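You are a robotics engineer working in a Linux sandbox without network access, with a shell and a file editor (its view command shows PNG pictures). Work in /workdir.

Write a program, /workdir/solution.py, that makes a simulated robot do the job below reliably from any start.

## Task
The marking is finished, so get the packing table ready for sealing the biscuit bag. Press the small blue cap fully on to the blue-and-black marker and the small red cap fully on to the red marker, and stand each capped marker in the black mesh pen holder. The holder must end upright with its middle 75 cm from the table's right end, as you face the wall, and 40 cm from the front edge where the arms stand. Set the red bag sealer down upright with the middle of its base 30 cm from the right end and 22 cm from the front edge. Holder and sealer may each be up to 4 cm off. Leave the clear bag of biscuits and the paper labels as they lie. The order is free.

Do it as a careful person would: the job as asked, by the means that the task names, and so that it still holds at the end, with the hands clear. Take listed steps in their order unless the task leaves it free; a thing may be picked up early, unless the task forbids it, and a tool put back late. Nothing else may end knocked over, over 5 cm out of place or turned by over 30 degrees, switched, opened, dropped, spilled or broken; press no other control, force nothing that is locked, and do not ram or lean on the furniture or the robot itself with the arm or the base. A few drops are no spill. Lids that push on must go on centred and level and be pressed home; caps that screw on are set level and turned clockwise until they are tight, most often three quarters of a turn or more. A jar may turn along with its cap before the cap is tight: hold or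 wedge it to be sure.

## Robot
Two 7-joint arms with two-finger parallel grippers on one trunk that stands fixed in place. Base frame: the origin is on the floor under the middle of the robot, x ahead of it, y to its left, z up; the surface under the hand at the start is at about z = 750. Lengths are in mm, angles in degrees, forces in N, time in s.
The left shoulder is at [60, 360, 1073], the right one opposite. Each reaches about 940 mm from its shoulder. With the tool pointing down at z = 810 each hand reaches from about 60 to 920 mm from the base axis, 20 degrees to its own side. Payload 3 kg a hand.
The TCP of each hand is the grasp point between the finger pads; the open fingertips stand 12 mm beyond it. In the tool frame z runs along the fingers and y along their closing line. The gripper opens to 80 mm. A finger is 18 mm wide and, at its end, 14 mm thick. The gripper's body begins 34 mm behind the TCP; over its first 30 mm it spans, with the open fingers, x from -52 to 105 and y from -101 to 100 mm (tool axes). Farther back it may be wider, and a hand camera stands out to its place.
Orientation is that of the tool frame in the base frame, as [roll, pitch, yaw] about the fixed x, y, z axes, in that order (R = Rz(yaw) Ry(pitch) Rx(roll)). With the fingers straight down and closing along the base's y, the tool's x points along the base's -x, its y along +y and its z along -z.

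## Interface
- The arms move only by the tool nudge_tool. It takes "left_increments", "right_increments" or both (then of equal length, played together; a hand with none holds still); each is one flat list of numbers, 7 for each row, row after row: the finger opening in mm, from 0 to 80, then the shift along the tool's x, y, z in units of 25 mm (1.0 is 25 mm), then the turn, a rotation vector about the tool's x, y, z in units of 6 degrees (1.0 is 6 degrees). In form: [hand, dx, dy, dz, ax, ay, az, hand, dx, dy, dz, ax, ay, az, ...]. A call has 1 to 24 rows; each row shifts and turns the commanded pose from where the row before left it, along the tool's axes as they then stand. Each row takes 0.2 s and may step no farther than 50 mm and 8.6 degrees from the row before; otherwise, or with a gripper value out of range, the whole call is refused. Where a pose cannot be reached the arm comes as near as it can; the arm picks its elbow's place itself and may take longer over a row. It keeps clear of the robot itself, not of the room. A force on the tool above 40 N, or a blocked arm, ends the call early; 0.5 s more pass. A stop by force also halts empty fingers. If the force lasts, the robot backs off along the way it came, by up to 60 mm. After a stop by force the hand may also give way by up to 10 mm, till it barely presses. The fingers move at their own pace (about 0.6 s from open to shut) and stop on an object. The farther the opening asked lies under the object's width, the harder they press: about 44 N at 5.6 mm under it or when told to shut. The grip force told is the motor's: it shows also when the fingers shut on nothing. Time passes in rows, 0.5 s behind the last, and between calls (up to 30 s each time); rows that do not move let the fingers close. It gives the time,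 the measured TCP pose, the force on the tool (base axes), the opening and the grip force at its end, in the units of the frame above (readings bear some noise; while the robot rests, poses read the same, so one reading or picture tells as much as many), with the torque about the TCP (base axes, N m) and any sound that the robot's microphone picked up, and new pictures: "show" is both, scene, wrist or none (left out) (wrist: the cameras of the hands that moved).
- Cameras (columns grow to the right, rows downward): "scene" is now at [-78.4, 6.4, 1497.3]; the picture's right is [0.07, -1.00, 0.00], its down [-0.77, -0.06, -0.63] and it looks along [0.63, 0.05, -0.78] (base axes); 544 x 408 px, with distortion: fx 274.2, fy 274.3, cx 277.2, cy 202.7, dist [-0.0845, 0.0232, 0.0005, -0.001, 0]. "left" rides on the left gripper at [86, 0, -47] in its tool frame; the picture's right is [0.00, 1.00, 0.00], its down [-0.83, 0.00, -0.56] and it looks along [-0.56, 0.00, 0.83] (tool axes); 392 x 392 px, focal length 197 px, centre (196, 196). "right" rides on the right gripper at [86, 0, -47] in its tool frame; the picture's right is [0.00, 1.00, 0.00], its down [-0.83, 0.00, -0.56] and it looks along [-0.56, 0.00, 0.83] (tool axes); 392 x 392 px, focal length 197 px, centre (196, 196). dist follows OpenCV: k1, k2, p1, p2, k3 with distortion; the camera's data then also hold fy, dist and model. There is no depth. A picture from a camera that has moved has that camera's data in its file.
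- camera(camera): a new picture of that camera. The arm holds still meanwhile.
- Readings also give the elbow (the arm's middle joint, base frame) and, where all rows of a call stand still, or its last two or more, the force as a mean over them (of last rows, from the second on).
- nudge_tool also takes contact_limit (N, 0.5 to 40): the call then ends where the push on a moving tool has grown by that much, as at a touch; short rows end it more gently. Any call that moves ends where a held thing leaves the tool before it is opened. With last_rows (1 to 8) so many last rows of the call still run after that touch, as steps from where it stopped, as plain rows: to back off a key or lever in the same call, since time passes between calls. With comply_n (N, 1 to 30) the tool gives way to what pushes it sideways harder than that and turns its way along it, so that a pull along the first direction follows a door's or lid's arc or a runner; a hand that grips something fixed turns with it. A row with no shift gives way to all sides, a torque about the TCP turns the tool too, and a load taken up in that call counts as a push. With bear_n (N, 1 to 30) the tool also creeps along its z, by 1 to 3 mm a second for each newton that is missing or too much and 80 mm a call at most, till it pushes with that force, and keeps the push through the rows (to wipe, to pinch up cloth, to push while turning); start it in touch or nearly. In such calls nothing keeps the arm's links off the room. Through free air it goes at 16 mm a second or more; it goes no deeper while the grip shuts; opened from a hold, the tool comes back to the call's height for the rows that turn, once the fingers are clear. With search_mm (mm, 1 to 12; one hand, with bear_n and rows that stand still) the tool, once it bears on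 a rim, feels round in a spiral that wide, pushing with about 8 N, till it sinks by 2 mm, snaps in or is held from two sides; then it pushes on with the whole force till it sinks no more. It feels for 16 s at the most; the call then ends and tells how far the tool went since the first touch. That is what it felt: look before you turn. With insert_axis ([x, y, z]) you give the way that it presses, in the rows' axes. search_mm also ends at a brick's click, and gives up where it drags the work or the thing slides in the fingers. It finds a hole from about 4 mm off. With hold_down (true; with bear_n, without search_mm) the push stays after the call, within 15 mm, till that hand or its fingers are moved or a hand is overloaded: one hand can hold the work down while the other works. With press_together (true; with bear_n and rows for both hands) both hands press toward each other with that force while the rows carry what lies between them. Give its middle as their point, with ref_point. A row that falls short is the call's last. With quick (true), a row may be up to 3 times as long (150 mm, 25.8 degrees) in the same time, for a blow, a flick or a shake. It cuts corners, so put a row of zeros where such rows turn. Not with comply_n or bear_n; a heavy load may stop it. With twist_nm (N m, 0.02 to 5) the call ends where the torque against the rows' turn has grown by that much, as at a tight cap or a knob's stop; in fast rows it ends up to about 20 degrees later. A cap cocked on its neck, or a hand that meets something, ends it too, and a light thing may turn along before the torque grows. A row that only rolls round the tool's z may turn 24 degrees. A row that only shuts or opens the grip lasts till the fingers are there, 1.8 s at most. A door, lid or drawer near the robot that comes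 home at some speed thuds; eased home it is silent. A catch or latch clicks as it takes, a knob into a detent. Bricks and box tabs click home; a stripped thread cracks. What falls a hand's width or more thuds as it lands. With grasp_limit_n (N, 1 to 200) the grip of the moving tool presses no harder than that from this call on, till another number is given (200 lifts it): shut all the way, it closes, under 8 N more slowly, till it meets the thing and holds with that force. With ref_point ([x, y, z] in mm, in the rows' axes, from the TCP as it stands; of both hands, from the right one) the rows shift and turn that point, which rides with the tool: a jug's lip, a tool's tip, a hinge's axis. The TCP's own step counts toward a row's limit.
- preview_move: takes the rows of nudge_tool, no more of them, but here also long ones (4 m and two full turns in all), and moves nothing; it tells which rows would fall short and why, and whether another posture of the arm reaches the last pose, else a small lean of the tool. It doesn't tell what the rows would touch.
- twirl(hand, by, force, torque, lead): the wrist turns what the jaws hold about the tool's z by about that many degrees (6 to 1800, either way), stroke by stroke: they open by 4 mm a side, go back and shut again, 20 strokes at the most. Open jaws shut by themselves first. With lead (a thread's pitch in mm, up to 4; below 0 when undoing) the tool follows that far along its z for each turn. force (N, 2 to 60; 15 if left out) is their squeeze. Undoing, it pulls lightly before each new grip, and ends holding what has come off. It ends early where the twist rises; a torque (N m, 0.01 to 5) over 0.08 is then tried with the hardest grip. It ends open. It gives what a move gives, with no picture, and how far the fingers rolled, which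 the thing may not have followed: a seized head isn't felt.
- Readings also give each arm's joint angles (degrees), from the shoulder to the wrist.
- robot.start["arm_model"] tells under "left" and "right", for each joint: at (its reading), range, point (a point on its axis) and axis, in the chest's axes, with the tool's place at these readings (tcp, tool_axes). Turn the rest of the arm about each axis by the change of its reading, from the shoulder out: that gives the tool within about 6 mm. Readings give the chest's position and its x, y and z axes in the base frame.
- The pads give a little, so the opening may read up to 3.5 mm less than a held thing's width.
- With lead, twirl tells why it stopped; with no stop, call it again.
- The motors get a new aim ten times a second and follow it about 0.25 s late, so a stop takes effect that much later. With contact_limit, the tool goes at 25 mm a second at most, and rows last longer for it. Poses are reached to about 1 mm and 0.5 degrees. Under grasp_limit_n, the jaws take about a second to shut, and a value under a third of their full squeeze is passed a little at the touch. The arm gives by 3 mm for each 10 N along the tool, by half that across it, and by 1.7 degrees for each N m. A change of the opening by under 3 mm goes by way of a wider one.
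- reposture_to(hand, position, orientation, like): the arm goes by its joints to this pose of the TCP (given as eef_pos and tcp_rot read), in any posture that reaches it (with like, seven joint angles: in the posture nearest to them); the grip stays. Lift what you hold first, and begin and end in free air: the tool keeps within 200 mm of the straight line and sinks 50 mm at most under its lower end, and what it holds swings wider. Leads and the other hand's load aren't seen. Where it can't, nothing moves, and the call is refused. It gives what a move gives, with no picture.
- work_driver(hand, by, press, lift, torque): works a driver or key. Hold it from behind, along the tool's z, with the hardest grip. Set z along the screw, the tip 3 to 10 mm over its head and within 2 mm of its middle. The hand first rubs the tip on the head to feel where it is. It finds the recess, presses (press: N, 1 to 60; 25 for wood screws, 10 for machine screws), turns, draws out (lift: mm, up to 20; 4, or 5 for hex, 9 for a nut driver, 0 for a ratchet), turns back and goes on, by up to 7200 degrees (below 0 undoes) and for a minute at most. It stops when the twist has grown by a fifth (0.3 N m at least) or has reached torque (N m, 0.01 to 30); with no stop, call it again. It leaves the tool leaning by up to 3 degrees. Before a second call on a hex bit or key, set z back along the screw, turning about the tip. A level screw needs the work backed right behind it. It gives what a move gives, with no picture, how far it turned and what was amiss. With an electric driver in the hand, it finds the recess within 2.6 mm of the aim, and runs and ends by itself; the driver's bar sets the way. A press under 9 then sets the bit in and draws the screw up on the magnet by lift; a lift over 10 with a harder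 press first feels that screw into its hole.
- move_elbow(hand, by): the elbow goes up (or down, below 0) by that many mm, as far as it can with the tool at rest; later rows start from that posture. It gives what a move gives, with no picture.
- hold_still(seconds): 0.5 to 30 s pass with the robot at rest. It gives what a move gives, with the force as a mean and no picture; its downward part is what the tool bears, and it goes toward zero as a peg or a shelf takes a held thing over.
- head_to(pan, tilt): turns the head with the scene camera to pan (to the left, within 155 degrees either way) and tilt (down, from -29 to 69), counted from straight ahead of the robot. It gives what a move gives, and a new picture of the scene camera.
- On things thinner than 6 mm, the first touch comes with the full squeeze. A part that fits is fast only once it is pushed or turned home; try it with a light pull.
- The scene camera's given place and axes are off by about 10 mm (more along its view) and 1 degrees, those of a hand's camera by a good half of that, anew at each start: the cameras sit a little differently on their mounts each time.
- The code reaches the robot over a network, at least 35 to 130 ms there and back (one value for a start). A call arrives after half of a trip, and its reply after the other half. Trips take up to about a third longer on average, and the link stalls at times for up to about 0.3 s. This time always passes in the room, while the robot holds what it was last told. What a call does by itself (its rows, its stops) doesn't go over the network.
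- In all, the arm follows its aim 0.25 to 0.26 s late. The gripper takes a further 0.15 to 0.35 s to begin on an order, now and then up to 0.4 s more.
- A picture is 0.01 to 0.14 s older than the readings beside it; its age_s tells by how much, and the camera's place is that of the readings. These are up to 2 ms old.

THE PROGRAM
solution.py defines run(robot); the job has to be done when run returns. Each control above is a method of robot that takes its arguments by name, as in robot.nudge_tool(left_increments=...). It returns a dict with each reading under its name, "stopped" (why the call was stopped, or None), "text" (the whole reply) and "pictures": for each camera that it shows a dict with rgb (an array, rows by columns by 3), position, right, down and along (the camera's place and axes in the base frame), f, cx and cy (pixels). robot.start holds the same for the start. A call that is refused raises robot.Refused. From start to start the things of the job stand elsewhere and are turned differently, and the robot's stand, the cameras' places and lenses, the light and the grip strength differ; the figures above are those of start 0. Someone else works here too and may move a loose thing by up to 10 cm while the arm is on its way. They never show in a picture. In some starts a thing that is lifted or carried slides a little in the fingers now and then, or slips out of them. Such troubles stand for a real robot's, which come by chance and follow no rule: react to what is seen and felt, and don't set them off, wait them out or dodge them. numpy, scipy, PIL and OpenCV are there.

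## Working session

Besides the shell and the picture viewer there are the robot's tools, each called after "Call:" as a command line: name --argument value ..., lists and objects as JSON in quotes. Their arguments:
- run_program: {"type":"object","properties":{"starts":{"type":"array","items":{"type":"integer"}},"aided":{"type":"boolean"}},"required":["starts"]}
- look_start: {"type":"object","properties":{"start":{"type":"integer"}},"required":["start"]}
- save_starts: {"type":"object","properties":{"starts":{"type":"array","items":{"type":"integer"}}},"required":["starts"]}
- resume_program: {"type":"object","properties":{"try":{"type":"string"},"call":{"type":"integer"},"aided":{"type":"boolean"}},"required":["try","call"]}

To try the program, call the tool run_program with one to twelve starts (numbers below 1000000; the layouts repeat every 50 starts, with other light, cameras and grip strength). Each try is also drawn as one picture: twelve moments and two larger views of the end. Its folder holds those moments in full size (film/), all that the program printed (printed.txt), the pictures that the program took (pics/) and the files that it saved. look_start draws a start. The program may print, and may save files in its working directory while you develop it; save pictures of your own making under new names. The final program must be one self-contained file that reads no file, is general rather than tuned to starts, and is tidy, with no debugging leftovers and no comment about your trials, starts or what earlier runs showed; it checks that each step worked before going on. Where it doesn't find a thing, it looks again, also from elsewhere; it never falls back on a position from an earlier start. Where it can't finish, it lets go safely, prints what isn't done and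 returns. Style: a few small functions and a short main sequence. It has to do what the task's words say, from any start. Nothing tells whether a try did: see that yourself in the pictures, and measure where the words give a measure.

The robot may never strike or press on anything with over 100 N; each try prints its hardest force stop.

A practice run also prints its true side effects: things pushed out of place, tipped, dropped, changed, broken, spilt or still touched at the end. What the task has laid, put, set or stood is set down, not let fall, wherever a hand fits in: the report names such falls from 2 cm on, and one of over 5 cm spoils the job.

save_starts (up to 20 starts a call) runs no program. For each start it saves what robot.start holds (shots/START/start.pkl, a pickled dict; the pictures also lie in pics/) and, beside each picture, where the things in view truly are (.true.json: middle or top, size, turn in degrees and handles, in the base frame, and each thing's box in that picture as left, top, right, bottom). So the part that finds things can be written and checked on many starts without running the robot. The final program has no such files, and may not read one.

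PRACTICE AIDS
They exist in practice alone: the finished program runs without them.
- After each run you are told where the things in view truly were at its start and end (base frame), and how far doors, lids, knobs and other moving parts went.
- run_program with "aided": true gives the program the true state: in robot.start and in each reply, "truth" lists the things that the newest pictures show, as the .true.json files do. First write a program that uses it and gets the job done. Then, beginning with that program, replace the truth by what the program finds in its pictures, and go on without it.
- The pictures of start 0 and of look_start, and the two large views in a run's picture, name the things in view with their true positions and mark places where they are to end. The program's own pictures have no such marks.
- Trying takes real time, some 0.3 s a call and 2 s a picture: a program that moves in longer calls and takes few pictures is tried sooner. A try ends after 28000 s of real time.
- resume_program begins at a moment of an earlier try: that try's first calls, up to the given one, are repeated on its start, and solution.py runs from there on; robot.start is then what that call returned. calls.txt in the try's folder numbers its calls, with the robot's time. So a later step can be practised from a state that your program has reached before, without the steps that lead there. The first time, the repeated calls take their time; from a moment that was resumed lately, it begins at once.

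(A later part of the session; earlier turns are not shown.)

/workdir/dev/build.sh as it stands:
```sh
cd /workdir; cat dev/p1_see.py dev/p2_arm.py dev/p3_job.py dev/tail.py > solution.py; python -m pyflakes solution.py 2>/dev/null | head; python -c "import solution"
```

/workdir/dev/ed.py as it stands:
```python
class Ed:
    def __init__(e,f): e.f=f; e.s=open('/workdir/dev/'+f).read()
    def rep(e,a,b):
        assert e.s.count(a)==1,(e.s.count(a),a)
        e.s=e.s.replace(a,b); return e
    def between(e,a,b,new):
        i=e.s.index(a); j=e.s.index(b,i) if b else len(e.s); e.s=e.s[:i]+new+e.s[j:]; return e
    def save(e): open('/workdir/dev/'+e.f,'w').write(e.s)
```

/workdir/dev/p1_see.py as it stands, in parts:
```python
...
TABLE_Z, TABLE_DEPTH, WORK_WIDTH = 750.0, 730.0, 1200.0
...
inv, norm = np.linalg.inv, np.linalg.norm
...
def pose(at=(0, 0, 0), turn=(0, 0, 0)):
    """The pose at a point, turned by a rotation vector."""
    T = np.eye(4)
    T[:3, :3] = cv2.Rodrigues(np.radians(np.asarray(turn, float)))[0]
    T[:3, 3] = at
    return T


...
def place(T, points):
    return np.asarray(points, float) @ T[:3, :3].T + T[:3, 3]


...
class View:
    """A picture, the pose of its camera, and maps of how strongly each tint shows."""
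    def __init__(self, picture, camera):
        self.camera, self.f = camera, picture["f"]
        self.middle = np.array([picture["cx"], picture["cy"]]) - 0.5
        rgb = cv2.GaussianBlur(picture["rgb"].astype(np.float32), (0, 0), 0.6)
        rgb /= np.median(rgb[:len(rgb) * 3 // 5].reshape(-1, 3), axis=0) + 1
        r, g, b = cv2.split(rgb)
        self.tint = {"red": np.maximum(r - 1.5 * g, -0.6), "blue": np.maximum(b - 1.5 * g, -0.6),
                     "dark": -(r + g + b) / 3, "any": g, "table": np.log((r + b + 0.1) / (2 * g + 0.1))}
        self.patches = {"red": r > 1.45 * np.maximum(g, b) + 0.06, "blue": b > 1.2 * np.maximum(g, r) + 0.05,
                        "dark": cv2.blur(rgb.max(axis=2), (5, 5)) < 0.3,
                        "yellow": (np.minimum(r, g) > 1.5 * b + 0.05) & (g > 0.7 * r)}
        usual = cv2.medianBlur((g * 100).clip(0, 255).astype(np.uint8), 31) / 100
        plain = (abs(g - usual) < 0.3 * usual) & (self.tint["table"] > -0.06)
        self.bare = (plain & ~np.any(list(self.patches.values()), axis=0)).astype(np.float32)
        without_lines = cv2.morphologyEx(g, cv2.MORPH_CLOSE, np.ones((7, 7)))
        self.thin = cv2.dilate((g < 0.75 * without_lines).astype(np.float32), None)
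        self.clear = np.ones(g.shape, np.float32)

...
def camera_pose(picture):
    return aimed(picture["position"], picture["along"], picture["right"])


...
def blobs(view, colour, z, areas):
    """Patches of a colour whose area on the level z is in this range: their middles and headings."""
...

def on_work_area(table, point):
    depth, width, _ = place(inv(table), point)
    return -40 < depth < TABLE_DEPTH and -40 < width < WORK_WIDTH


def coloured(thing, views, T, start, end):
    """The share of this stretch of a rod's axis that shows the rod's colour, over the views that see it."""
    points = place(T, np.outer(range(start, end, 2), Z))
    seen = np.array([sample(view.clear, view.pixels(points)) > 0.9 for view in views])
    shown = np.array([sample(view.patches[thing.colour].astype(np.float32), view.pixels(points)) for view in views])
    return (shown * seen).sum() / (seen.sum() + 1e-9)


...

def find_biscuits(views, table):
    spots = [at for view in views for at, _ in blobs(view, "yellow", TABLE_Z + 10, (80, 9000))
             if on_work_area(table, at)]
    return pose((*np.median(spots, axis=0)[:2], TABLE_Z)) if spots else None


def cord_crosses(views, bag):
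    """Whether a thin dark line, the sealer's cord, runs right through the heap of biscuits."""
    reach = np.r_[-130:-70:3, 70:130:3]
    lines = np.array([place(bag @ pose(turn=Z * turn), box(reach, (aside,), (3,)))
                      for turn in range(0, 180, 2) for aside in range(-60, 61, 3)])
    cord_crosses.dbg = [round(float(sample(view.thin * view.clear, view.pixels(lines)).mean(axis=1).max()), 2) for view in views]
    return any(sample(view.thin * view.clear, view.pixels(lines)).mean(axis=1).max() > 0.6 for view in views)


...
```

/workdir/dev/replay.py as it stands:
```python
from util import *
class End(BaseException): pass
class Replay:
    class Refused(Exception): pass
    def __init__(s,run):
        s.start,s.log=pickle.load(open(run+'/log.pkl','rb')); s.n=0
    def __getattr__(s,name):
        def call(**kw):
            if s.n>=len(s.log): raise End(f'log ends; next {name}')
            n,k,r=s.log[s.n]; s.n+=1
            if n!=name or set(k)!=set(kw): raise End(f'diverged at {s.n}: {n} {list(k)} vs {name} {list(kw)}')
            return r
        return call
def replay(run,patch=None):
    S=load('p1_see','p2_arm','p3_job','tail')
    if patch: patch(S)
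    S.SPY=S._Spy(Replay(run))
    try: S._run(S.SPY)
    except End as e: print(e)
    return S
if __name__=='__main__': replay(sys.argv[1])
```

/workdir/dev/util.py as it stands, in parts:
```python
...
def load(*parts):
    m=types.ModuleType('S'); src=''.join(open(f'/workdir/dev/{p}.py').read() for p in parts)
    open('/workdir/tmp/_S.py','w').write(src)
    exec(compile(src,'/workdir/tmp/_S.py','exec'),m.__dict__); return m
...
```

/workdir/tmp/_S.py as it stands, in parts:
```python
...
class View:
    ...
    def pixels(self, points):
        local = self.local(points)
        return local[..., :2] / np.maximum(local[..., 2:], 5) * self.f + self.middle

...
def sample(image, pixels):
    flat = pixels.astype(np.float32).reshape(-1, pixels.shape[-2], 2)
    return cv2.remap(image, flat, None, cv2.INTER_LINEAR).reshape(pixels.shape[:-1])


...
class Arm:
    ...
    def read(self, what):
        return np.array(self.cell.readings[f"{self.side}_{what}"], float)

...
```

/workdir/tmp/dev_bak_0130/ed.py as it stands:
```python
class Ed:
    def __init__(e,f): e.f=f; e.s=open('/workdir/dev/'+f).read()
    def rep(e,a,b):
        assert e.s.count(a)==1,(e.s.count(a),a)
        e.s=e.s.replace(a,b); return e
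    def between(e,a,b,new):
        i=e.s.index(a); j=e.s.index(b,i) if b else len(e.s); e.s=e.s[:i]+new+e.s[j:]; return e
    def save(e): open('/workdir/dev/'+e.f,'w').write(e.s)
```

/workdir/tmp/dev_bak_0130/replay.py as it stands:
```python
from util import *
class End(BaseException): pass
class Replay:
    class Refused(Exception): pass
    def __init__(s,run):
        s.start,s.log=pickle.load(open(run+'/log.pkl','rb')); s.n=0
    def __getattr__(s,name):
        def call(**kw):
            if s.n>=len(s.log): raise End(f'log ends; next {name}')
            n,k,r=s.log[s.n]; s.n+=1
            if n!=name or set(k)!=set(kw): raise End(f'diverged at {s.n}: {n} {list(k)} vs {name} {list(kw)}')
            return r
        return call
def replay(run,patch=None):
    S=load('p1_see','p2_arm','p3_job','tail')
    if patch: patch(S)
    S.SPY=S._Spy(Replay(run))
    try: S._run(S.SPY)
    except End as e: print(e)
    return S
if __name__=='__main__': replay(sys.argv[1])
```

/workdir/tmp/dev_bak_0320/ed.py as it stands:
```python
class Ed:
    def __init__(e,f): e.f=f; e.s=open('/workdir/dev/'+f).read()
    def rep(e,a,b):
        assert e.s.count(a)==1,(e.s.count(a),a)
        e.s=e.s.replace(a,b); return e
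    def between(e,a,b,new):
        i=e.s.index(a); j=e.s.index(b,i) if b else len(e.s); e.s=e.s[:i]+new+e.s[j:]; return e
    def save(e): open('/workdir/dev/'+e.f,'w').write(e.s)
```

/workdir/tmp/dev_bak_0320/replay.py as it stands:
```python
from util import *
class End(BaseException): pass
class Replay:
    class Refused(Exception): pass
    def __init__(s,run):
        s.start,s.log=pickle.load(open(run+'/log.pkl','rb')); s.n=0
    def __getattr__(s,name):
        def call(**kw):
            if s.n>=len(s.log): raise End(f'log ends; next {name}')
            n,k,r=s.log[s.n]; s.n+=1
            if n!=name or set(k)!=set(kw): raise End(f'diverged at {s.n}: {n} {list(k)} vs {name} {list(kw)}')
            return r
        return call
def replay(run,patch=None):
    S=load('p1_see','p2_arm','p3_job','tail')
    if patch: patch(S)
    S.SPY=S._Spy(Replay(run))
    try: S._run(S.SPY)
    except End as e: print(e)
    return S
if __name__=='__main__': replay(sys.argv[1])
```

View /workdir/tmp/f.png

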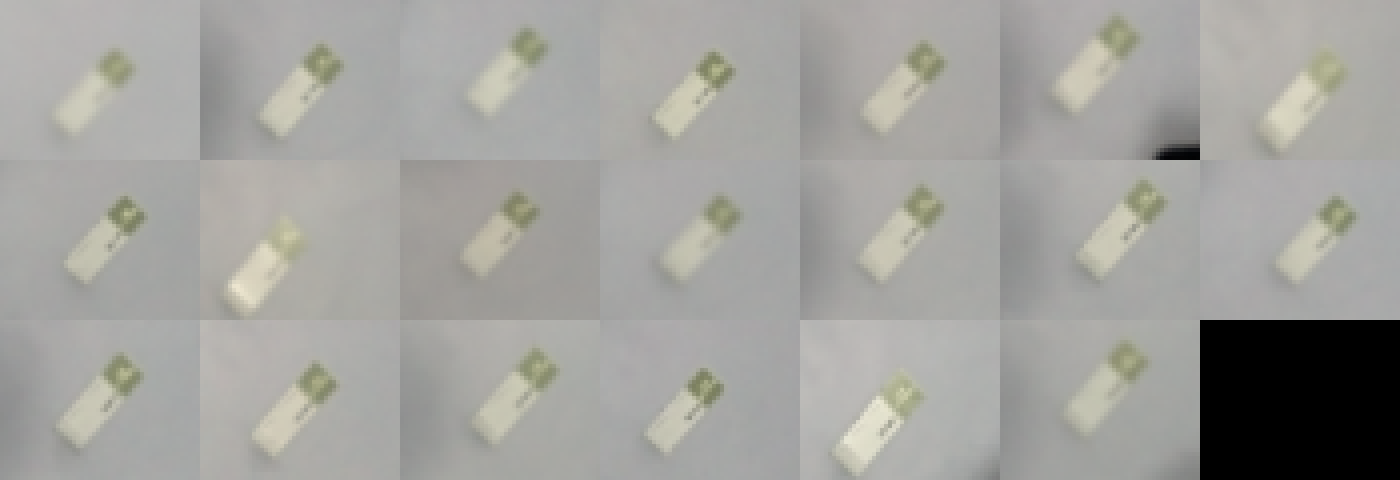

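```bash
cd /workdir/dev; export OMP_NUM_THREADS=1 OPENBLAS_NUM_THREADS=1; cp -r /workdir/dev /workdir/tmp/dev_bak_037; python - <<'E'
from ed import Ed
e=Ed('p1_see.py')
e.rep('''                        "yellow": (np.minimum(r, g) > 1.5 * b + 0.05) & (g > 0.7 * r)}''','''                        "yellow": (np.minimum(r, g) > 1.5 * b + 0.05) & (g > 0.7 * r),
                        "green": (g > 1.12 * b + 0.05) & (g > 0.99 * r)}''')
e.between('def find_biscuits(','def cord_crosses(','''def find_patch(views, table, colour, height, areas):
    """The point of the table about which the patches of this colour and size lie, or None."""
    spots = [at for view in views for at, _ in blobs(view, colour, TABLE_Z + height, areas) if on_work_area(table, at)]
    return pose((*np.median(spots, axis=0)[:2], TABLE_Z)) if spots else None


''')
e.save()
E
cat > t_green2.py <<'E'
from util import *
S=load('p1_see','p2_arm','p3_job'); D=[]
for run,c,lab,pics in pickle.load(open('../tmp/green.pkl','rb')):
    V=[S.View(p,S.camera_pose(p)) for p in pics]; T=S.pose(c)
    sp=[(at-lab)[:2].round().astype(int).tolist() for v in V for at,_ in S.blobs(v,'green',752,(80,700)) if S.on_work_area(T,at)]
    P=S.find_patch(V,T,'green',2,(80,700)); d=None if P is None else P[:2,3]-lab[:2]; D.append(d)
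    if d is None or S.norm(d)>30 or max(map(S.norm,sp))>45: print(run,d,sp)
print(len(D),np.percentile([d for d in D if d is not None],[0,50,100],axis=0))
E
python t_green2.py | cut -c1-200 | tail -30
```

```text
032_start2203 [  -3.7 -867.5] [[-22, -868], [15, -886], [-4, 12]]
032_start4409 [ -19. -429.] [[-24, -870], [-14, 12]]
032_start5512 [ -25.2 -864.8] [[-61, -865], [-25, -878], [-6, 3]]
032_start6616 [  -1.7 -862.6] [[-12, -863], [24, -882], [-2, 16]]
032_start8822 [ -13.1 -418.6] [[-14, -860], [-12, 23]]
032_start9925 [  27.4 -878.3] [[10, -872], [45, -893], [65, -885], [-2, 11]]
033_start282773 [ -17.9 -428.2] [[-22, -864], [-13, 8]]
033_start332581 [  -8.5 -869.7] [[-47, -870], [-7, -887], [-8, 18]]
033_start499509 [ -16.7 -423.2] [[-24, -856], [-10, 10]]
033_start523854 [  -4.2 -863.7] [[-11, -864], [26, -876], [-4, 13]]
033_start637871 [  -6.  -427.5] [[0, -870], [-12, 15]]
033_start893488 [-2.4 18.1] [[40, -850], [-3, 18], [-2, 18]]
034_start116705 [  -5.8 -871.2] [[-24, -890], [1, -871], [-6, 6]]
034_start248702 [ -12.7 -428.8] [[-49, -863], [-13, -879], [-10, 6], [-12, 13]]
034_start281928 [ -11.  -423.6] [[-52, -859], [-13, -874], [-9, 12], [-7, 16]]
034_start442225 [   4.8 -426.3] [[9, -865], [1, 13]]
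034_start45314 [  -9.9 -864.1] [[-15, -864], [28, -877], [-10, 19]]
034_start503713 [ -32.5 -435.2] [[-58, -874], [-7, 3]]
034_start553708 [ -30.3 -427.5] [[-56, -869], [-5, 14]]
034_start689787 [  -9.3 -861.3] [[-48, -861], [-10, -879], [-3, -892], [-8, 1], [-9, 9]]
035_start118167 [ -14.2 -422.6] [[-14, -863], [-14, 18]]
035_start15526 [ -22.7 -862.5] [[-53, -863], [-23, -878], [-8, 6]]
035_start511477 [  87.7 -216.8] [[180, -432], [-4, -2]]
035_start517812 [ -13.4 -432.6] [[-20, -884], [-6, 18]]
035_start527361 [ -12.2 -856.6] [[-27, -857], [-12, -859], [-3, 15]]
035_start592207 [ -18.6 -423.3] [[-22, -861], [-15, 14]]
035_start797686 [ -17.6 -429.8] [[-27, -878], [-8, 18]]
80 [[ -35.5 -878.3]
 [ -11.3 -426.3]
 [  87.7   29. ]]
```

```bash
cd /workdir/dev; export OMP_NUM_THREADS=1 OPENBLAS_NUM_THREADS=1; python - <<'E'
from ed import Ed
e=Ed('p1_see.py')
e.between('def on_work_area(','def coloured(','''def on_work_area(table, point, inset=-40):
    depth, width, _ = place(inv(table), point)
    return inset < depth < TABLE_DEPTH - max(inset, 0) and inset < width < WORK_WIDTH


''')
e.rep('''    spots = [at for view in views for at, _ in blobs(view, colour, TABLE_Z + height, areas) if on_work_area(table, at)]
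''','''    spots = [at for view in views for at, _ in blobs(view, colour, TABLE_Z + height, areas)
             if on_work_area(table, at, inset=40)]
''')
e.save()
E
sed -i 's/S.on_work_area(T,at)/S.on_work_area(T,at,40)/' t_green2.py; python t_green2.py | cut -c1-200 | tail -30
```

```text
029_start65 [-12.  29.] [[-12, 29]]
035_start511477 [  87.7 -216.8] [[180, -432], [-4, -2]]
80 [[ -17.4 -216.8]
 [  -7.8   13. ]
 [  87.7   29. ]]
```

```bash
cd /workdir/dev; export OMP_NUM_THREADS=1 OPENBLAS_NUM_THREADS=1; cat > t_bite.py <<'E'
"""how deep the marker sat in the fingers at each measurement (old code, replayed)"""
import util
from replay import *
import replay as R
def load(*parts):
    m=types.ModuleType('S'); exec(''.join(open(f'/workdir/tmp/dev_bak_037/{p}.py').read() for p in parts),m.__dict__); return m
R.load=load
runs=[r for g in sys.argv[3:] for r in sorted(glob.glob(g))]
for run in runs[int(sys.argv[1])::int(sys.argv[2])]:
    out=[]
    def patch(S):
        if '035' not in run[:12]: S.clutter=lambda views,points:1-np.max([S.sample(v.bare*v.clear,v.pixels(points)) for v in views],axis=0).mean(axis=-1)
        def bite(h): a=h[:3,2]; return round(float(12.4*abs(a[0])+8*abs(a[2])-S.norm(np.cross(h[:3,3],a))),1)
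        def dbg(tag,arm,*a):
            if tag=='hold' and arm.side=='right': out.append((bite(a[0]),bite(arm.hold)))
        S.DBG=dbg; S.print=lambda *a:None
    R.print=lambda *a:None
    R.replay(run,patch); print(run[8:],out,flush=True)
E
(timeout 560 python t_bite.py 0 2 '../runs/035_*' '../runs/034_*' '../runs/033_*' '../runs/032_*' '../runs/031_*' > ../tmp/b1.txt & timeout 560 python t_bite.py 1 2 '../runs/035_*' '../runs/034_*' '../runs/033_*' '../runs/032_*' '../runs/031_*' > ../tmp/b2.txt; wait); cat ../tmp/b1.txt ../tmp/b2.txt | cut -c5-110 | paste - -
```

```text
start118167 [(4.8, 6.7), (5.0, 6.4)]	start511477 [(4.8, 5.1), (4.9, 4.7)]
start527361 [(4.5, 4.3), (5.0, 4.5)]	start592207 [(4.6, 3.9), (4.8, 4.8)]
start970300 [(4.9, 5.5), (5.0, 5.1)]	start116705 [(4.7, 4.1), (4.1, 4.6)]
start281928 [(4.9, 5.4), (3.9, 4.2)]	start45314 [(3.5, 3.9), (5.0, 4.9)]
start553708 [(4.9, 4.9), (5.0, 5.6)]	start689787 []
start282773 [(4.8, 6.4), (4.8, 6.0)]	start332581 [(4.9, 5.7), (4.7, 3.1)]
start345520 [(5.1, 6.0), (4.9, 6.2)]	start499509 [(4.9, 5.9), (5.0, 5.7)]
start637871 [(4.8, 5.5), (4.7, 5.3)]	start10028 [(4.7, 5.3), (4.8, 5.9)]
start2203 [(4.1, 4.7), (4.8, 5.5)]	start4409 [(4.4, 4.8), (4.6, 4.7)]
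start6616 [(4.4, 5.7), (5.1, 5.2)]	start8822 [(4.7, 5.1), (5.0, 5.6)]
start80 [(5.0, 5.5), (4.9, 5.2)]	start82 [(4.3, 5.6), (4.3, 3.4)]
start15526 [(4.5, 5.8), (3.9, 5.2)]	start517812 [(4.5, 5.1), (4.8, 6.1)]
start563630 [(5.1, 5.7), (4.6, 5.5), (5.5, 5.5)]	start797686 [(4.7, 5.7), (4.4, 5.0)]
start986468 [(4.9, 5.3), (4.3, 4.5)]	start248702 [(5.0, 5.5)]
start442225 [(5.1, 4.5), (5.0, 4.7)]	start503713 [(3.7, 5.1), (4.7, 5.9)]
start601785 [(5.1, 6.1), (5.0, 6.2)]	start998106 []
start307634 [(4.9, 6.2), (4.8, 6.2)]	start335869 [(4.8, 5.2), (4.8, 5.2)]
start483974 [(4.7, 5.0), (5.0, 5.2)]	start523854 [(4.7, 5.1), (4.5, 5.7)]
start893488 [(4.7, 5.3), (4.4, 4.6)]	start1100 [(4.9, 4.7), (4.8, 5.1)]
start3306 [(4.5, 3.5), (5.0, 5.4)]	start5512 [(4.8, 5.4), (4.4, 5.2)]
start7719 [(3.9, 4.5), (4.7, 5.0)]	start9925 [(4.7, 4.9), (5.2, 5.5)]
start81 []	start83 [(4.9, 4.7), (4.9, 5.9)]
start85 []	start87 [(4.9, 5.2), (4.6, 3.6)]
```

```bash
cd /workdir && cat dev/p1_see.py
```

```text
"""Get the packing table ready: cap both markers, stand them in the pen holder, place holder and sealer.

Lengths are in mm and angles in degrees; a pose is a 4 x 4 matrix in the base frame.
"""
from collections import Counter
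from contextlib import suppress
from copy import copy
from itertools import product

import cv2
import numpy as np
from scipy.optimize import least_squares
from scipy.spatial import ConvexHull
from scipy.spatial.distance import cdist
from scipy.spatial.transform import Rotation

TABLE_Z, TABLE_DEPTH, WORK_WIDTH = 750.0, 730.0, 1200.0
GOALS = {"holder": (400.0, 750.0), "sealer": (220.0, 300.0)}  # from the front edge, from the right end
X, Y, Z = np.eye(3)
inv, norm = np.linalg.inv, np.linalg.norm


class Setback(Exception):
    """A step did not work; the robot looks again and has another go."""


class NoWay(Setback):
    """An arm has no clear way to any of the poses asked for."""


# ---------------------------------------------------------------- poses

def pose(at=(0, 0, 0), turn=(0, 0, 0)):
    """The pose at a point, turned by a rotation vector."""
    T = np.eye(4)
    T[:3, :3] = cv2.Rodrigues(np.radians(np.asarray(turn, float)))[0]
    T[:3, 3] = at
    return T


def aimed(at, z, x):
    """The pose at a point with this z axis and its x axis as near as can be to x."""
    z = np.asarray(z, float) / norm(z)
    y = np.cross(z, x)
    y /= norm(y)
    T = pose(at)
    T[:3, :3] = np.column_stack([np.cross(y, z), y, z])
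    return T


def place(T, points):
    return np.asarray(points, float) @ T[:3, :3].T + T[:3, 3]


def turn_between(A, B):
    """The rotation vector, in base axes, that takes A's axes to B's."""
    return Rotation.from_matrix(B[:3, :3] @ A[:3, :3].T).as_rotvec(degrees=True)


def apart(A, B):
    return norm(A[:3, 3] - B[:3, 3])


def heading(direction):
    return np.degrees(np.arctan2(direction[1], direction[0]))


def hand_down(at, yaw=0.0, pitch=0.0):
    """Fingers down, camera toward the robot at yaw 0; pitch swings the fingers away from the camera."""
    return pose(at, Z * yaw) @ pose(turn=Y * (180 - pitch))


# ---------------------------------------------------------------- the things and their shapes

def rod(*rings):
    """A round convex solid along z from (z, radius) pairs."""
    angles = np.linspace(0, 2 * np.pi, 16, endpoint=False)
    return np.array([[r * np.cos(a), r * np.sin(a), z] for z, r in rings for a in angles])


def box(xs, ys, zs):
    return np.array(list(product(xs, ys, zs)), float)


def rounded_square(half, z, corner=10.0):
    ring = pose(turn=Z * 11.25)[:3, :3] @ rod((z, corner)).T
    return ring.T + np.sign(ring.T) * [half - corner, half - corner, 0]


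def pad_shape(opening):
    """The dark finger pads, in the tool frame."""
    half = np.array([[9.5, 0.5, -6.1], [9.7, 8.7, -6.4], [7.1, 3.9, 9.7], [8.5, 9.4, 8.3], [6.9, -0.3, 9.8]])
    pad = np.vstack([half, half * [-1, 1, 1]]) + [0.7, opening / 2, 0]
    return [("dark", pad), ("dark", pad * [1, -1, 1])]


def finger_solids(opening, sides=(1, -1)):
    """What the fingers hide, in the tool frame."""
    y = opening / 2
    tip = box((-9.5, 9.5), (y, y + 15), (-9, 10))
    root = np.vstack([box((-10, 10), (y + 7, y + 20), (-7,)), box((-11, 11), (y + 6, y + 28), (-24, -35))])
    return [solid * [1, side, 1] for solid in (tip, root) for side in sides]


# A marker's z points to its tip and a cap's z out of its mouth; holder and sealer stand on z = 0.
TIP, MOUTH, CAP_SEAT = 65.0, 13.5, 56.0
HOLDER_RIM, HOLDER_FLOOR = 92.0, 4.0
SEALER_ARM = pose((-98, 0, 69), Y * 17.2)
END_FOR_END = pose(turn=Y * 180)
SEATED = pose(Z * CAP_SEAT) @ END_FOR_END
CAP = rod((-MOUTH, 4.1), (-12, 4.4), (MOUTH, 4.8))
DIRECTIONS = np.array([d / norm(d) for d in box(*[range(-2, 3)] * 3) if abs(d).max() == 2])


class Thing:
    """A thing on the table: convex solids, each with the tint that sets it off, and where it is."""

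    def __init__(self, kind, colour, width, shape, berth=0.0):
        self.kind, self.colour, self.width, self.berth = kind, colour, width, berth
        self.small = kind in ("marker", "cap")
        self.name = f"{colour} {kind}" if self.small else kind
        self.pose = None
        self.capped, self.in_holder = False, None
        self.reshape(shape)

    def reshape(self, shape):
        self.shape, self.planes = shape, []
        for _, solid in shape:
            normals = np.vstack([ConvexHull(solid).equations[:, :3], DIRECTIONS])
            normals = np.unique(normals.round(4), axis=0)
            self.planes.append((normals.T, (solid @ normals.T).max(axis=0)))
        points = np.vstack([np.linspace(solid[:, None], solid, 13).reshape(-1, 3) for _, solid in shape])
        cell = max(6, norm(np.ptp(points, axis=0)) / 16)
        self.filling = points[np.unique((points / cell).round(), axis=0, return_index=True)[1]]

    def set_capped(self, capped):
        self.capped = capped
        self.reshape(marker_shape(self.colour, capped))

    def distance(self, points):
        local = place(inv(self.pose), points)
        gaps = [(local @ normals - offsets).max(axis=1) for normals, offsets in self.planes]
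        return np.min(gaps, axis=0) - self.berth


def marker_shape(colour, capped=False):
    front = (colour, place(SEATED, CAP)) if capped else ("dark", rod((42, 3.1), (50, 3.1), (56, 1.7)))
    return [(colour, rod((-TIP, 4.2), (-42, 5.1), (-18, 4.6))),
            ("any", rod((-18, 4.5), (42, 4.5))), front]


def known_things():
    holder = np.vstack([rounded_square(37, 0), rounded_square(41.5, 89), rounded_square(40.5, HOLDER_RIM)])
    base = np.vstack([box((-117, 117), (-34.5, 34.5), (3, 40)), box((-116, 116), (-27, 27), (57,))])
    arm = np.vstack([box((-10, 10), (-11, 11), (-8,)), box((-10, 10), (-18, 18), (220,))])
    things = [Thing("sealer", "red", 36.5, [("red", base), ("red", place(SEALER_ARM, arm))], berth=10),
              Thing("holder", "dark", 2.3, [("dark", holder)])]
    things += [Thing("marker", colour, 8.4, marker_shape(colour)) for colour in ("blue", "red")]
    things += [Thing("cap", colour, 9.6, [(colour, CAP)]) for colour in ("blue", "red")]
    things += [Thing("bag", "yellow", 0, [("yellow", rod((0, 70), (26, 55)))]),
               Thing("wall", "any", 0, [("any", box((TABLE_DEPTH, 2000), (-2000, 3000), (0, 1500)))])]
    return {thing.name: thing for thing in things}


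# ---------------------------------------------------------------- seeing

# The share of a thing's silhouette, and the number of its points, that must lie on edges for it to count as found.
LEAST_FIT = {"sealer": (0.5, 25), "holder": (0.65, 25), "marker": (0.42, 55), "cap": (0.42, 11)}


class View:
    """A picture, the pose of its camera, and maps of how strongly each tint shows."""

    def __init__(self, picture, camera):
        self.camera, self.f = camera, picture["f"]
        self.middle = np.array([picture["cx"], picture["cy"]]) - 0.5
        rgb = cv2.GaussianBlur(picture["rgb"].astype(np.float32), (0, 0), 0.6)
        rgb /= np.median(rgb[:len(rgb) * 3 // 5].reshape(-1, 3), axis=0) + 1
        r, g, b = cv2.split(rgb)
        self.tint = {"red": np.maximum(r - 1.5 * g, -0.6), "blue": np.maximum(b - 1.5 * g, -0.6),
                     "dark": -(r + g + b) / 3, "any": g, "table": np.log((r + b + 0.1) / (2 * g + 0.1))}
        self.patches = {"red": r > 1.45 * np.maximum(g, b) + 0.06, "blue": b > 1.2 * np.maximum(g, r) + 0.05,
                        "dark": cv2.blur(rgb.max(axis=2), (5, 5)) < 0.3,
                        "yellow": (np.minimum(r, g) > 1.5 * b + 0.05) & (g > 0.7 * r),
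                        "green": (g > 1.12 * b + 0.05) & (g > 0.99 * r)}
        usual = cv2.medianBlur((g * 100).clip(0, 255).astype(np.uint8), 31) / 100
        plain = (abs(g - usual) < 0.3 * usual) & (self.tint["table"] > -0.06)
        self.bare = (plain & ~np.any(list(self.patches.values()), axis=0)).astype(np.float32)
        without_lines = cv2.morphologyEx(g, cv2.MORPH_CLOSE, np.ones((7, 7)))
        self.thin = cv2.dilate((g < 0.75 * without_lines).astype(np.float32), None)
        self.clear = np.ones(g.shape, np.float32)

    def relative_to(self, frame):
        view = copy(self)
        view.camera = inv(frame) @ self.camera
        return view

    def local(self, points):
        return (points - self.camera[:3, 3]) @ self.camera[:3, :3]

    def pixels(self, points):
        local = self.local(points)
        return local[..., :2] / np.maximum(local[..., 2:], 5) * self.f + self.middle

    def on_level(self, pixels, z):
        """Where the rays through these pixels meet the level z."""
        rays = np.insert((pixels - self.middle) / self.f, 2, 1, axis=-1) @ self.camera[:3, :3].T
        return self.camera[:3, 3] + rays * ((z - self.camera[2, 3]) / np.minimum(rays[..., 2:], -0.05))

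    def hull(self, solid):
        return cv2.convexHull(self.pixels(solid).clip(-3000, 3000).astype(np.float32))

    def hide(self, solids):
        for solid in solids:
            if self.local(solid)[:, 2].max() > 20:
                cv2.fillConvexPoly(self.clear, self.hull(solid).round().astype(np.int32), 0)


def sample(image, pixels):
    flat = pixels.astype(np.float32).reshape(-1, pixels.shape[-2], 2)
    return cv2.remap(image, flat, None, cv2.INTER_LINEAR).reshape(pixels.shape[:-1])


def outline(view, shape, T):
    """For each solid: its tint, points of its silhouette (thing's frame) and their outward normals (picture)."""
    solids = [place(T, solid) for _, solid in shape]
    if min(view.local(solid)[:, 2].min() for solid in solids) < 15:
        return
    hulls = [view.hull(solid) for solid in solids]
    for k, (tint, solid) in enumerate(shape):
        flat = view.pixels(solids[k])
        ring = cv2.convexHull(flat.astype(np.float32), returnPoints=False)[:, 0]
        sides = flat[np.roll(ring, -1)] - flat[ring]
        lengths = norm(sides, axis=1) + 1e-9
        ends = np.cumsum(lengths)
        count = int(np.clip(ends[-1] / 2, 12, 70))
        along = (np.arange(count) + 0.5) * ends[-1] / count
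        side = np.searchsorted(ends, along)
        share = ((ends[side] - along) / lengths[side])[:, None]
        points = share * solid[ring[side]] + (1 - share) * solid[np.roll(ring, -1)[side]]
        normals = (sides[:, ::-1] * [1, -1] / lengths[:, None])[side]
        outer = np.array([all(cv2.pointPolygonTest(hull, tuple(p), False) < 0
                              for hull in hulls[:k] + hulls[k + 1:])
                          for p in view.pixels(place(T, points)) + normals * 0.7])
        if outer.any():
            yield tint, points[outer], normals[outer]


def contrast(view, tint, pixels, normals, span):
    """How much more of the tint lies just inside these pixels than just outside."""
    step = sample(view.tint[tint], pixels - normals * span) - sample(view.tint[tint], pixels + normals * span)
    seen = np.minimum(*(sample(view.clear, pixels + normals * s) for s in (-span, span))) > 0.9
    return (abs(step) if tint == "any" else step) * seen, seen


def scan(shape, views, T, shifts, span):
    """The best of the shifted poses by the contrast along the silhouette, and its score."""
    total, count = np.zeros(len(shifts)), np.zeros(len(shifts))
    for view in views:
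        for tint, points, normals in outline(view, shape, T):
            step, seen = contrast(view, tint, view.pixels(place(T, points) + shifts[:, None]), normals, span)
            total += step.clip(-0.3, 0.6).sum(axis=1)
            count += seen.sum(axis=1)
    scores = total / (count + 0.3 * count.max() + 1)
    return scores.max(), pose(shifts[scores.argmax()]) @ T


def edges(views, shape, T, reach):
    """Match points of the silhouette to the nearest strong edges, up to so many pixels away."""
    steps = np.arange(-reach, reach + 0.1, 0.5)
    for view in views:
        for tint, points, normals in outline(view, shape, T):
            pixels = view.pixels(place(T, points))
            step, seen = contrast(view, tint, pixels[:, None] + normals[:, None] * steps[:, None],
                                  normals[:, None], 1.0)
            best = (step * np.exp(-0.5 * (steps / reach) ** 2)).argmax(axis=1)
            strength = step[np.arange(len(best)), best]
            peak = (step - 0.6 * strength[:, None]).clip(0) * (abs(steps - steps[best, None]) < 2.1)
            offset = peak @ steps / (peak.sum(axis=1) + 1e-9)
            keep = seen[:, abs(steps) < 1.1].all(axis=1)
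            weight = ((strength - 0.04) / 0.12).clip(0, 1)
            yield view, points[keep], normals[keep], (pixels + normals * offset[:, None])[keep], weight[keep]


def fit(shape, views, T, slack, reaches=(6, 3, 2, 2), within=1.3):
    """Fit a pose to the views. slack gives how far it may be off along and about its own axes (0: not at all).

    Returns the pose, the share of its visible silhouette that lies on edges, and how many points that is.
    """
    slack = np.asarray(slack, float)
    free, x = np.diag(slack)[slack > 0], np.zeros(np.count_nonzero(slack))

    def moved(x):
        return T @ pose(*(x @ free).reshape(2, 3))

    def misses(x, matches):
        P = moved(x)
        return [((view.pixels(place(P, points)) - found) * normals).sum(axis=1)
                for view, points, normals, found, _ in matches]

    for reach in reaches:
        matches = list(edges(views, shape, moved(x), reach))
        weights = np.concatenate([[]] + [match[4] for match in matches])
        if len(weights) < 8:
            return T, 0.0, 0
        x = least_squares(lambda x: np.r_[np.concatenate(misses(x, matches)) * weights, x], x,
                          bounds=(-2.5, 2.5), loss="cauchy", f_scale=max(0.7, reach / 4), x_scale="jac", max_nfev=12).x
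    good = (abs(np.concatenate(misses(x, matches))) < within) & (weights > 0.4)
    return moved(x), good.mean(), good.sum()


def grid(*axes):
    return box(*[np.arange(-reach, reach + 0.01, step) for reach, step in axes])


def camera_pose(picture):
    return aimed(picture["position"], picture["along"], picture["right"])


def find_mount(pictures, opening, mount):
    """The camera's true pose in the tool frame, from where the finger pads show, and how well they fit."""
    views = [View(picture, np.eye(4)) for picture in pictures]
    shape = pad_shape(opening)
    _, tool = scan(shape, views, inv(mount), grid((13, 1.3), (13, 1.3), (39, 3)), 3)
    shape = [(tint, place(tool, solid)) for tint, solid in shape]
    shift, share, _ = fit(shape, views, np.eye(4), (8, 8, 20, 0.12, 0.12, 0.3))
    return inv(shift @ tool), share


def table_edge(views, T, offsets, span):
    """How clearly, and at which of the offsets along T's x, the table's colour begins over this span of T's y."""
    ground = place(T, box(offsets, span, (0,))).reshape(len(offsets), -1, 3)
    total = count = 0
    for view in views:
        pixels = view.pixels(ground)
        tint = sample(view.tint["table"], pixels)
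        seen = (sample(view.clear, pixels) > 0.9) & (abs(tint) < 0.2)
        both = seen[6:] & seen[:-6]
        total = total + ((tint[6:] - tint[:-6]).clip(-0.08, 0.08) * both).sum(axis=1)
        count = count + both.sum(axis=1)
    scores = np.convolve(total / (count + 60), np.ones(5) / 5, "same")
    return scores.max(), offsets[3 + scores.argmax()]


def find_table(views):
    """The pose of the table's front right corner, or None: its front edge is before the robot, its end to the right."""
    found = []
    for yaw in range(-10, 11, 2):
        T = pose(Z * TABLE_Z, Z * yaw)
        front, x = table_edge(views, T, np.arange(120, 560, 3), np.arange(-400, 500, 3))
        end, y = table_edge(views, T @ pose(turn=Z * 90), np.arange(-1000, -300, 3), -x - np.arange(0, TABLE_DEPTH, 3))
        found.append((front + end, min(front, end), T @ pose((x, y, 0))))
    _, clearness, T = max(found, key=lambda f: f[0])
    find_table.dbg = [round(float(f[0]), 3) for f in found[3:8]], round(float(clearness), 3)
    return T if clearness > 0.025 else None


def blobs(view, colour, z, areas):
    """Patches of a colour whose area on the level z is in this range: their middles and headings."""
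    _, labels, stats, _ = cv2.connectedComponentsWithStats((view.patches[colour] * view.clear).astype(np.uint8))
    for k in 1 + np.flatnonzero(stats[1:, 4] >= 4):
        points = view.on_level(np.argwhere(labels == k)[:, ::-1].astype(float), z)
        middle = points.mean(axis=0)
        if areas[0] < len(points) * (view.local(middle)[2] / view.f) ** 2 < areas[1]:
            yield middle, heading(np.linalg.svd(points - middle, full_matrices=False)[2][0])


def lying(at, yaw):
    return aimed((*at[:2], TABLE_Z + 4.9), pose(turn=Z * yaw)[:3, 0], Z)


def guesses(thing, view):
    """For each patch that could be the thing: its middle, poses to start from, and how far to look around them."""
    if thing.kind == "sealer":
        for at, _ in blobs(view, "red", TABLE_Z + 70, (4000, 90000)):
            yield at, [pose((*at[:2], TABLE_Z), Z * yaw) for yaw in range(0, 360, 12)], (108, 9)
    elif thing.kind == "holder":
        for at, _ in blobs(view, "dark", TABLE_Z + 35, (1800, 25000)):
            yield at, [pose((*at[:2], TABLE_Z), Z * yaw) for yaw in range(0, 90, 9)], (64, 4)
    elif thing.kind == "marker":
        for at, yaw in blobs(view, thing.colour, TABLE_Z + 5, (130, 1000)):
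            turns = [yaw + flip + off for flip in (0, 180) for off in (-8, -4, 0, 4, 8)]
            yield at, [lying(at, turn) @ pose(Z * 41.5) for turn in turns], (8, 2)
    else:
        for at, _ in blobs(view, thing.colour, TABLE_Z + MOUTH, (20, 520)):
            yield at, [aimed(at, -Z, X)], (8, 2)
        for at, yaw in blobs(view, thing.colour, TABLE_Z + 5, (60, 520)):
            yield at, [lying(at, yaw + off) for off in (-15, 0, 15)], (6, 2)


def is_lying(T):
    return abs(T[2, 2]) < 0.5


def on_table(thing, T):
    """The nearest pose in which the thing rests on the table."""
    if thing.kind in ("sealer", "holder"):
        return aimed((*T[:2, 3], TABLE_Z), Z, T[:3, 0])
    if thing.kind == "cap" and not is_lying(T):
        return aimed((*T[:2, 3], TABLE_Z + MOUTH), -Z, X)
    return lying(T[:3, 3], heading(T[:2, 2]))


def on_work_area(table, point, inset=-40):
    depth, width, _ = place(inv(table), point)
    return inset < depth < TABLE_DEPTH - max(inset, 0) and inset < width < WORK_WIDTH


def coloured(thing, views, T, start, end):
    """The share of this stretch of a rod's axis that shows the rod's colour, over the views that see it."""
    points = place(T, np.outer(range(start, end, 2), Z))
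    seen = np.array([sample(view.clear, view.pixels(points)) > 0.9 for view in views])
    shown = np.array([sample(view.patches[thing.colour].astype(np.float32), view.pixels(points)) for view in views])
    return (shown * seen).sum() / (seen.sum() + 1e-9)


def has_its_colour(thing, view, T):
    """Whether a rod is coloured where it should be, unlike a piece of cord with much the same outline."""
    rear, middle, front = (coloured(thing, [view], T, *stretch) for stretch in ((-62, -43), (-9, 10), (47, 66)))
    return (middle if thing.kind == "cap" else max(rear, front) - middle) > 0.6


def fit_on_table(thing, views, T):
    if not thing.small:
        return fit(thing.shape, views, T, (15, 15, 0, 0, 0, 12), (7, 5, 4, 3), 2.5)
    T, share, count = fit(thing.shape, views, T, (0, 15, 15, 12, 0, 0) if is_lying(T) else (15, 15, 0, 0, 0, 0))
    return (T, share, count) if any(has_its_colour(thing, view, T) for view in views) else (T, 0.0, 0)


def find(thing, views, table, others):
    """The pose of a thing on the table, or None. Patches that are part of the other things are passed over."""
    found = [] if thing.pose is None else [fit_on_table(thing, views, on_table(thing, thing.pose))]
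    tried = []
    for view in [] if found and found[0][1] > 0.8 and found[0][2] > 20 else views:
        taken = [view.hull(place(other.pose, solid)) for other in others for _, solid in other.shape
                 if other.colour == thing.colour or other.kind in ("sealer", "holder")]
        for at, poses, around in guesses(thing, view):
            if (on_work_area(table, at)
                    and all(cv2.pointPolygonTest(hull, tuple(view.pixels(at)), True) < -1.5 for hull in taken)
                    and all(norm(at - before) > 0.5 * around[0] for before in tried)):
                tried.append(at)
                shifts = grid(around, around, (0, 1))
                _, T = max((scan(thing.shape, views, T, shifts, 1 + around[1] / 3) for T in poses), key=lambda s: s[0])
                found.append(fit_on_table(thing, views, T))
    T, share, count = max(found, key=lambda f: f[1] ** 2 * min(f[2], 40), default=(None, 0, 0))
    thing.dbg = (round(share, 2), count, len(found))
    if share < LEAST_FIT[thing.kind][0] or count < LEAST_FIT[thing.kind][1]:
        return None
    if thing.kind == "cap" and thing.pose is not None and T[:3, 2] @ thing.pose[:3, 2] < -0.7:
        return T @ END_FOR_END  # a lying cap's ends look alike, so it keeps the way round that it was thought to have
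    return T


def clutter(views, points):
    """The share of these points of the table that the views do not show to be bare."""
    seen = sum(sample(view.clear, view.pixels(points)) for view in views)
    bare = sum(sample(view.bare * view.clear, view.pixels(points)) for view in views)
    return 1 - (bare / (seen + 1e-9)).mean(axis=-1)


def find_patch(views, table, colour, height, areas):
    """The point of the table about which the patches of this colour and size lie, or None."""
    spots = [at for view in views for at, _ in blobs(view, colour, TABLE_Z + height, areas)
             if on_work_area(table, at, inset=40)]
    return pose((*np.median(spots, axis=0)[:2], TABLE_Z)) if spots else None


def cord_crosses(views, bag):
    """Whether a thin dark line, the sealer's cord, runs right through the heap of biscuits."""
    reach = np.r_[-130:-70:3, 70:130:3]
    lines = np.array([place(bag @ pose(turn=Z * turn), box(reach, (aside,), (3,)))
                      for turn in range(0, 180, 2) for aside in range(-60, 61, 3)])
    cord_crosses.dbg = [round(float(sample(view.thin * view.clear, view.pixels(lines)).mean(axis=1).max()), 2) for view in views]
    return any(sample(view.thin * view.clear, view.pixels(lines)).mean(axis=1).max() > 0.6 for view in views)


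def find_hold(shape, views, hold, give, swing):
    """How a rod sits between the fingers, from views in the tool frame.

    It may have slid along the tool's x and z by give, and turned about the closing line by swing.
    """
    shifts = grid((give[0], 2), (0, 1), (give[1], 2))
    starts = [(scan(shape, views, pose(turn=Y * angle) @ hold, shifts, 1.5), angle)
              for angle in range(-swing, swing + 1, 3)]
    (_, best), _ = max(starts, key=lambda s: s[0][0] * (1 - abs(s[1]) / 150 - apart(s[0][1], hold) / 400))
    fits = []
    for T in (hold, best):
        shift, share, count = fit([(tint, place(T, solid)) for tint, solid in shape], views, np.eye(4),
                                  np.array([give[0], 0, give[1], 0, swing, 0]) / 4, (3, 2, 2))
        fits.append((count * (1.1 if T is hold else 1), share, shift @ T))
    _, share, T = max(fits, key=lambda f: f[0])
    find_hold.dbg = round(share, 2), int(_)
    return T if share > 0.4 else hold
```

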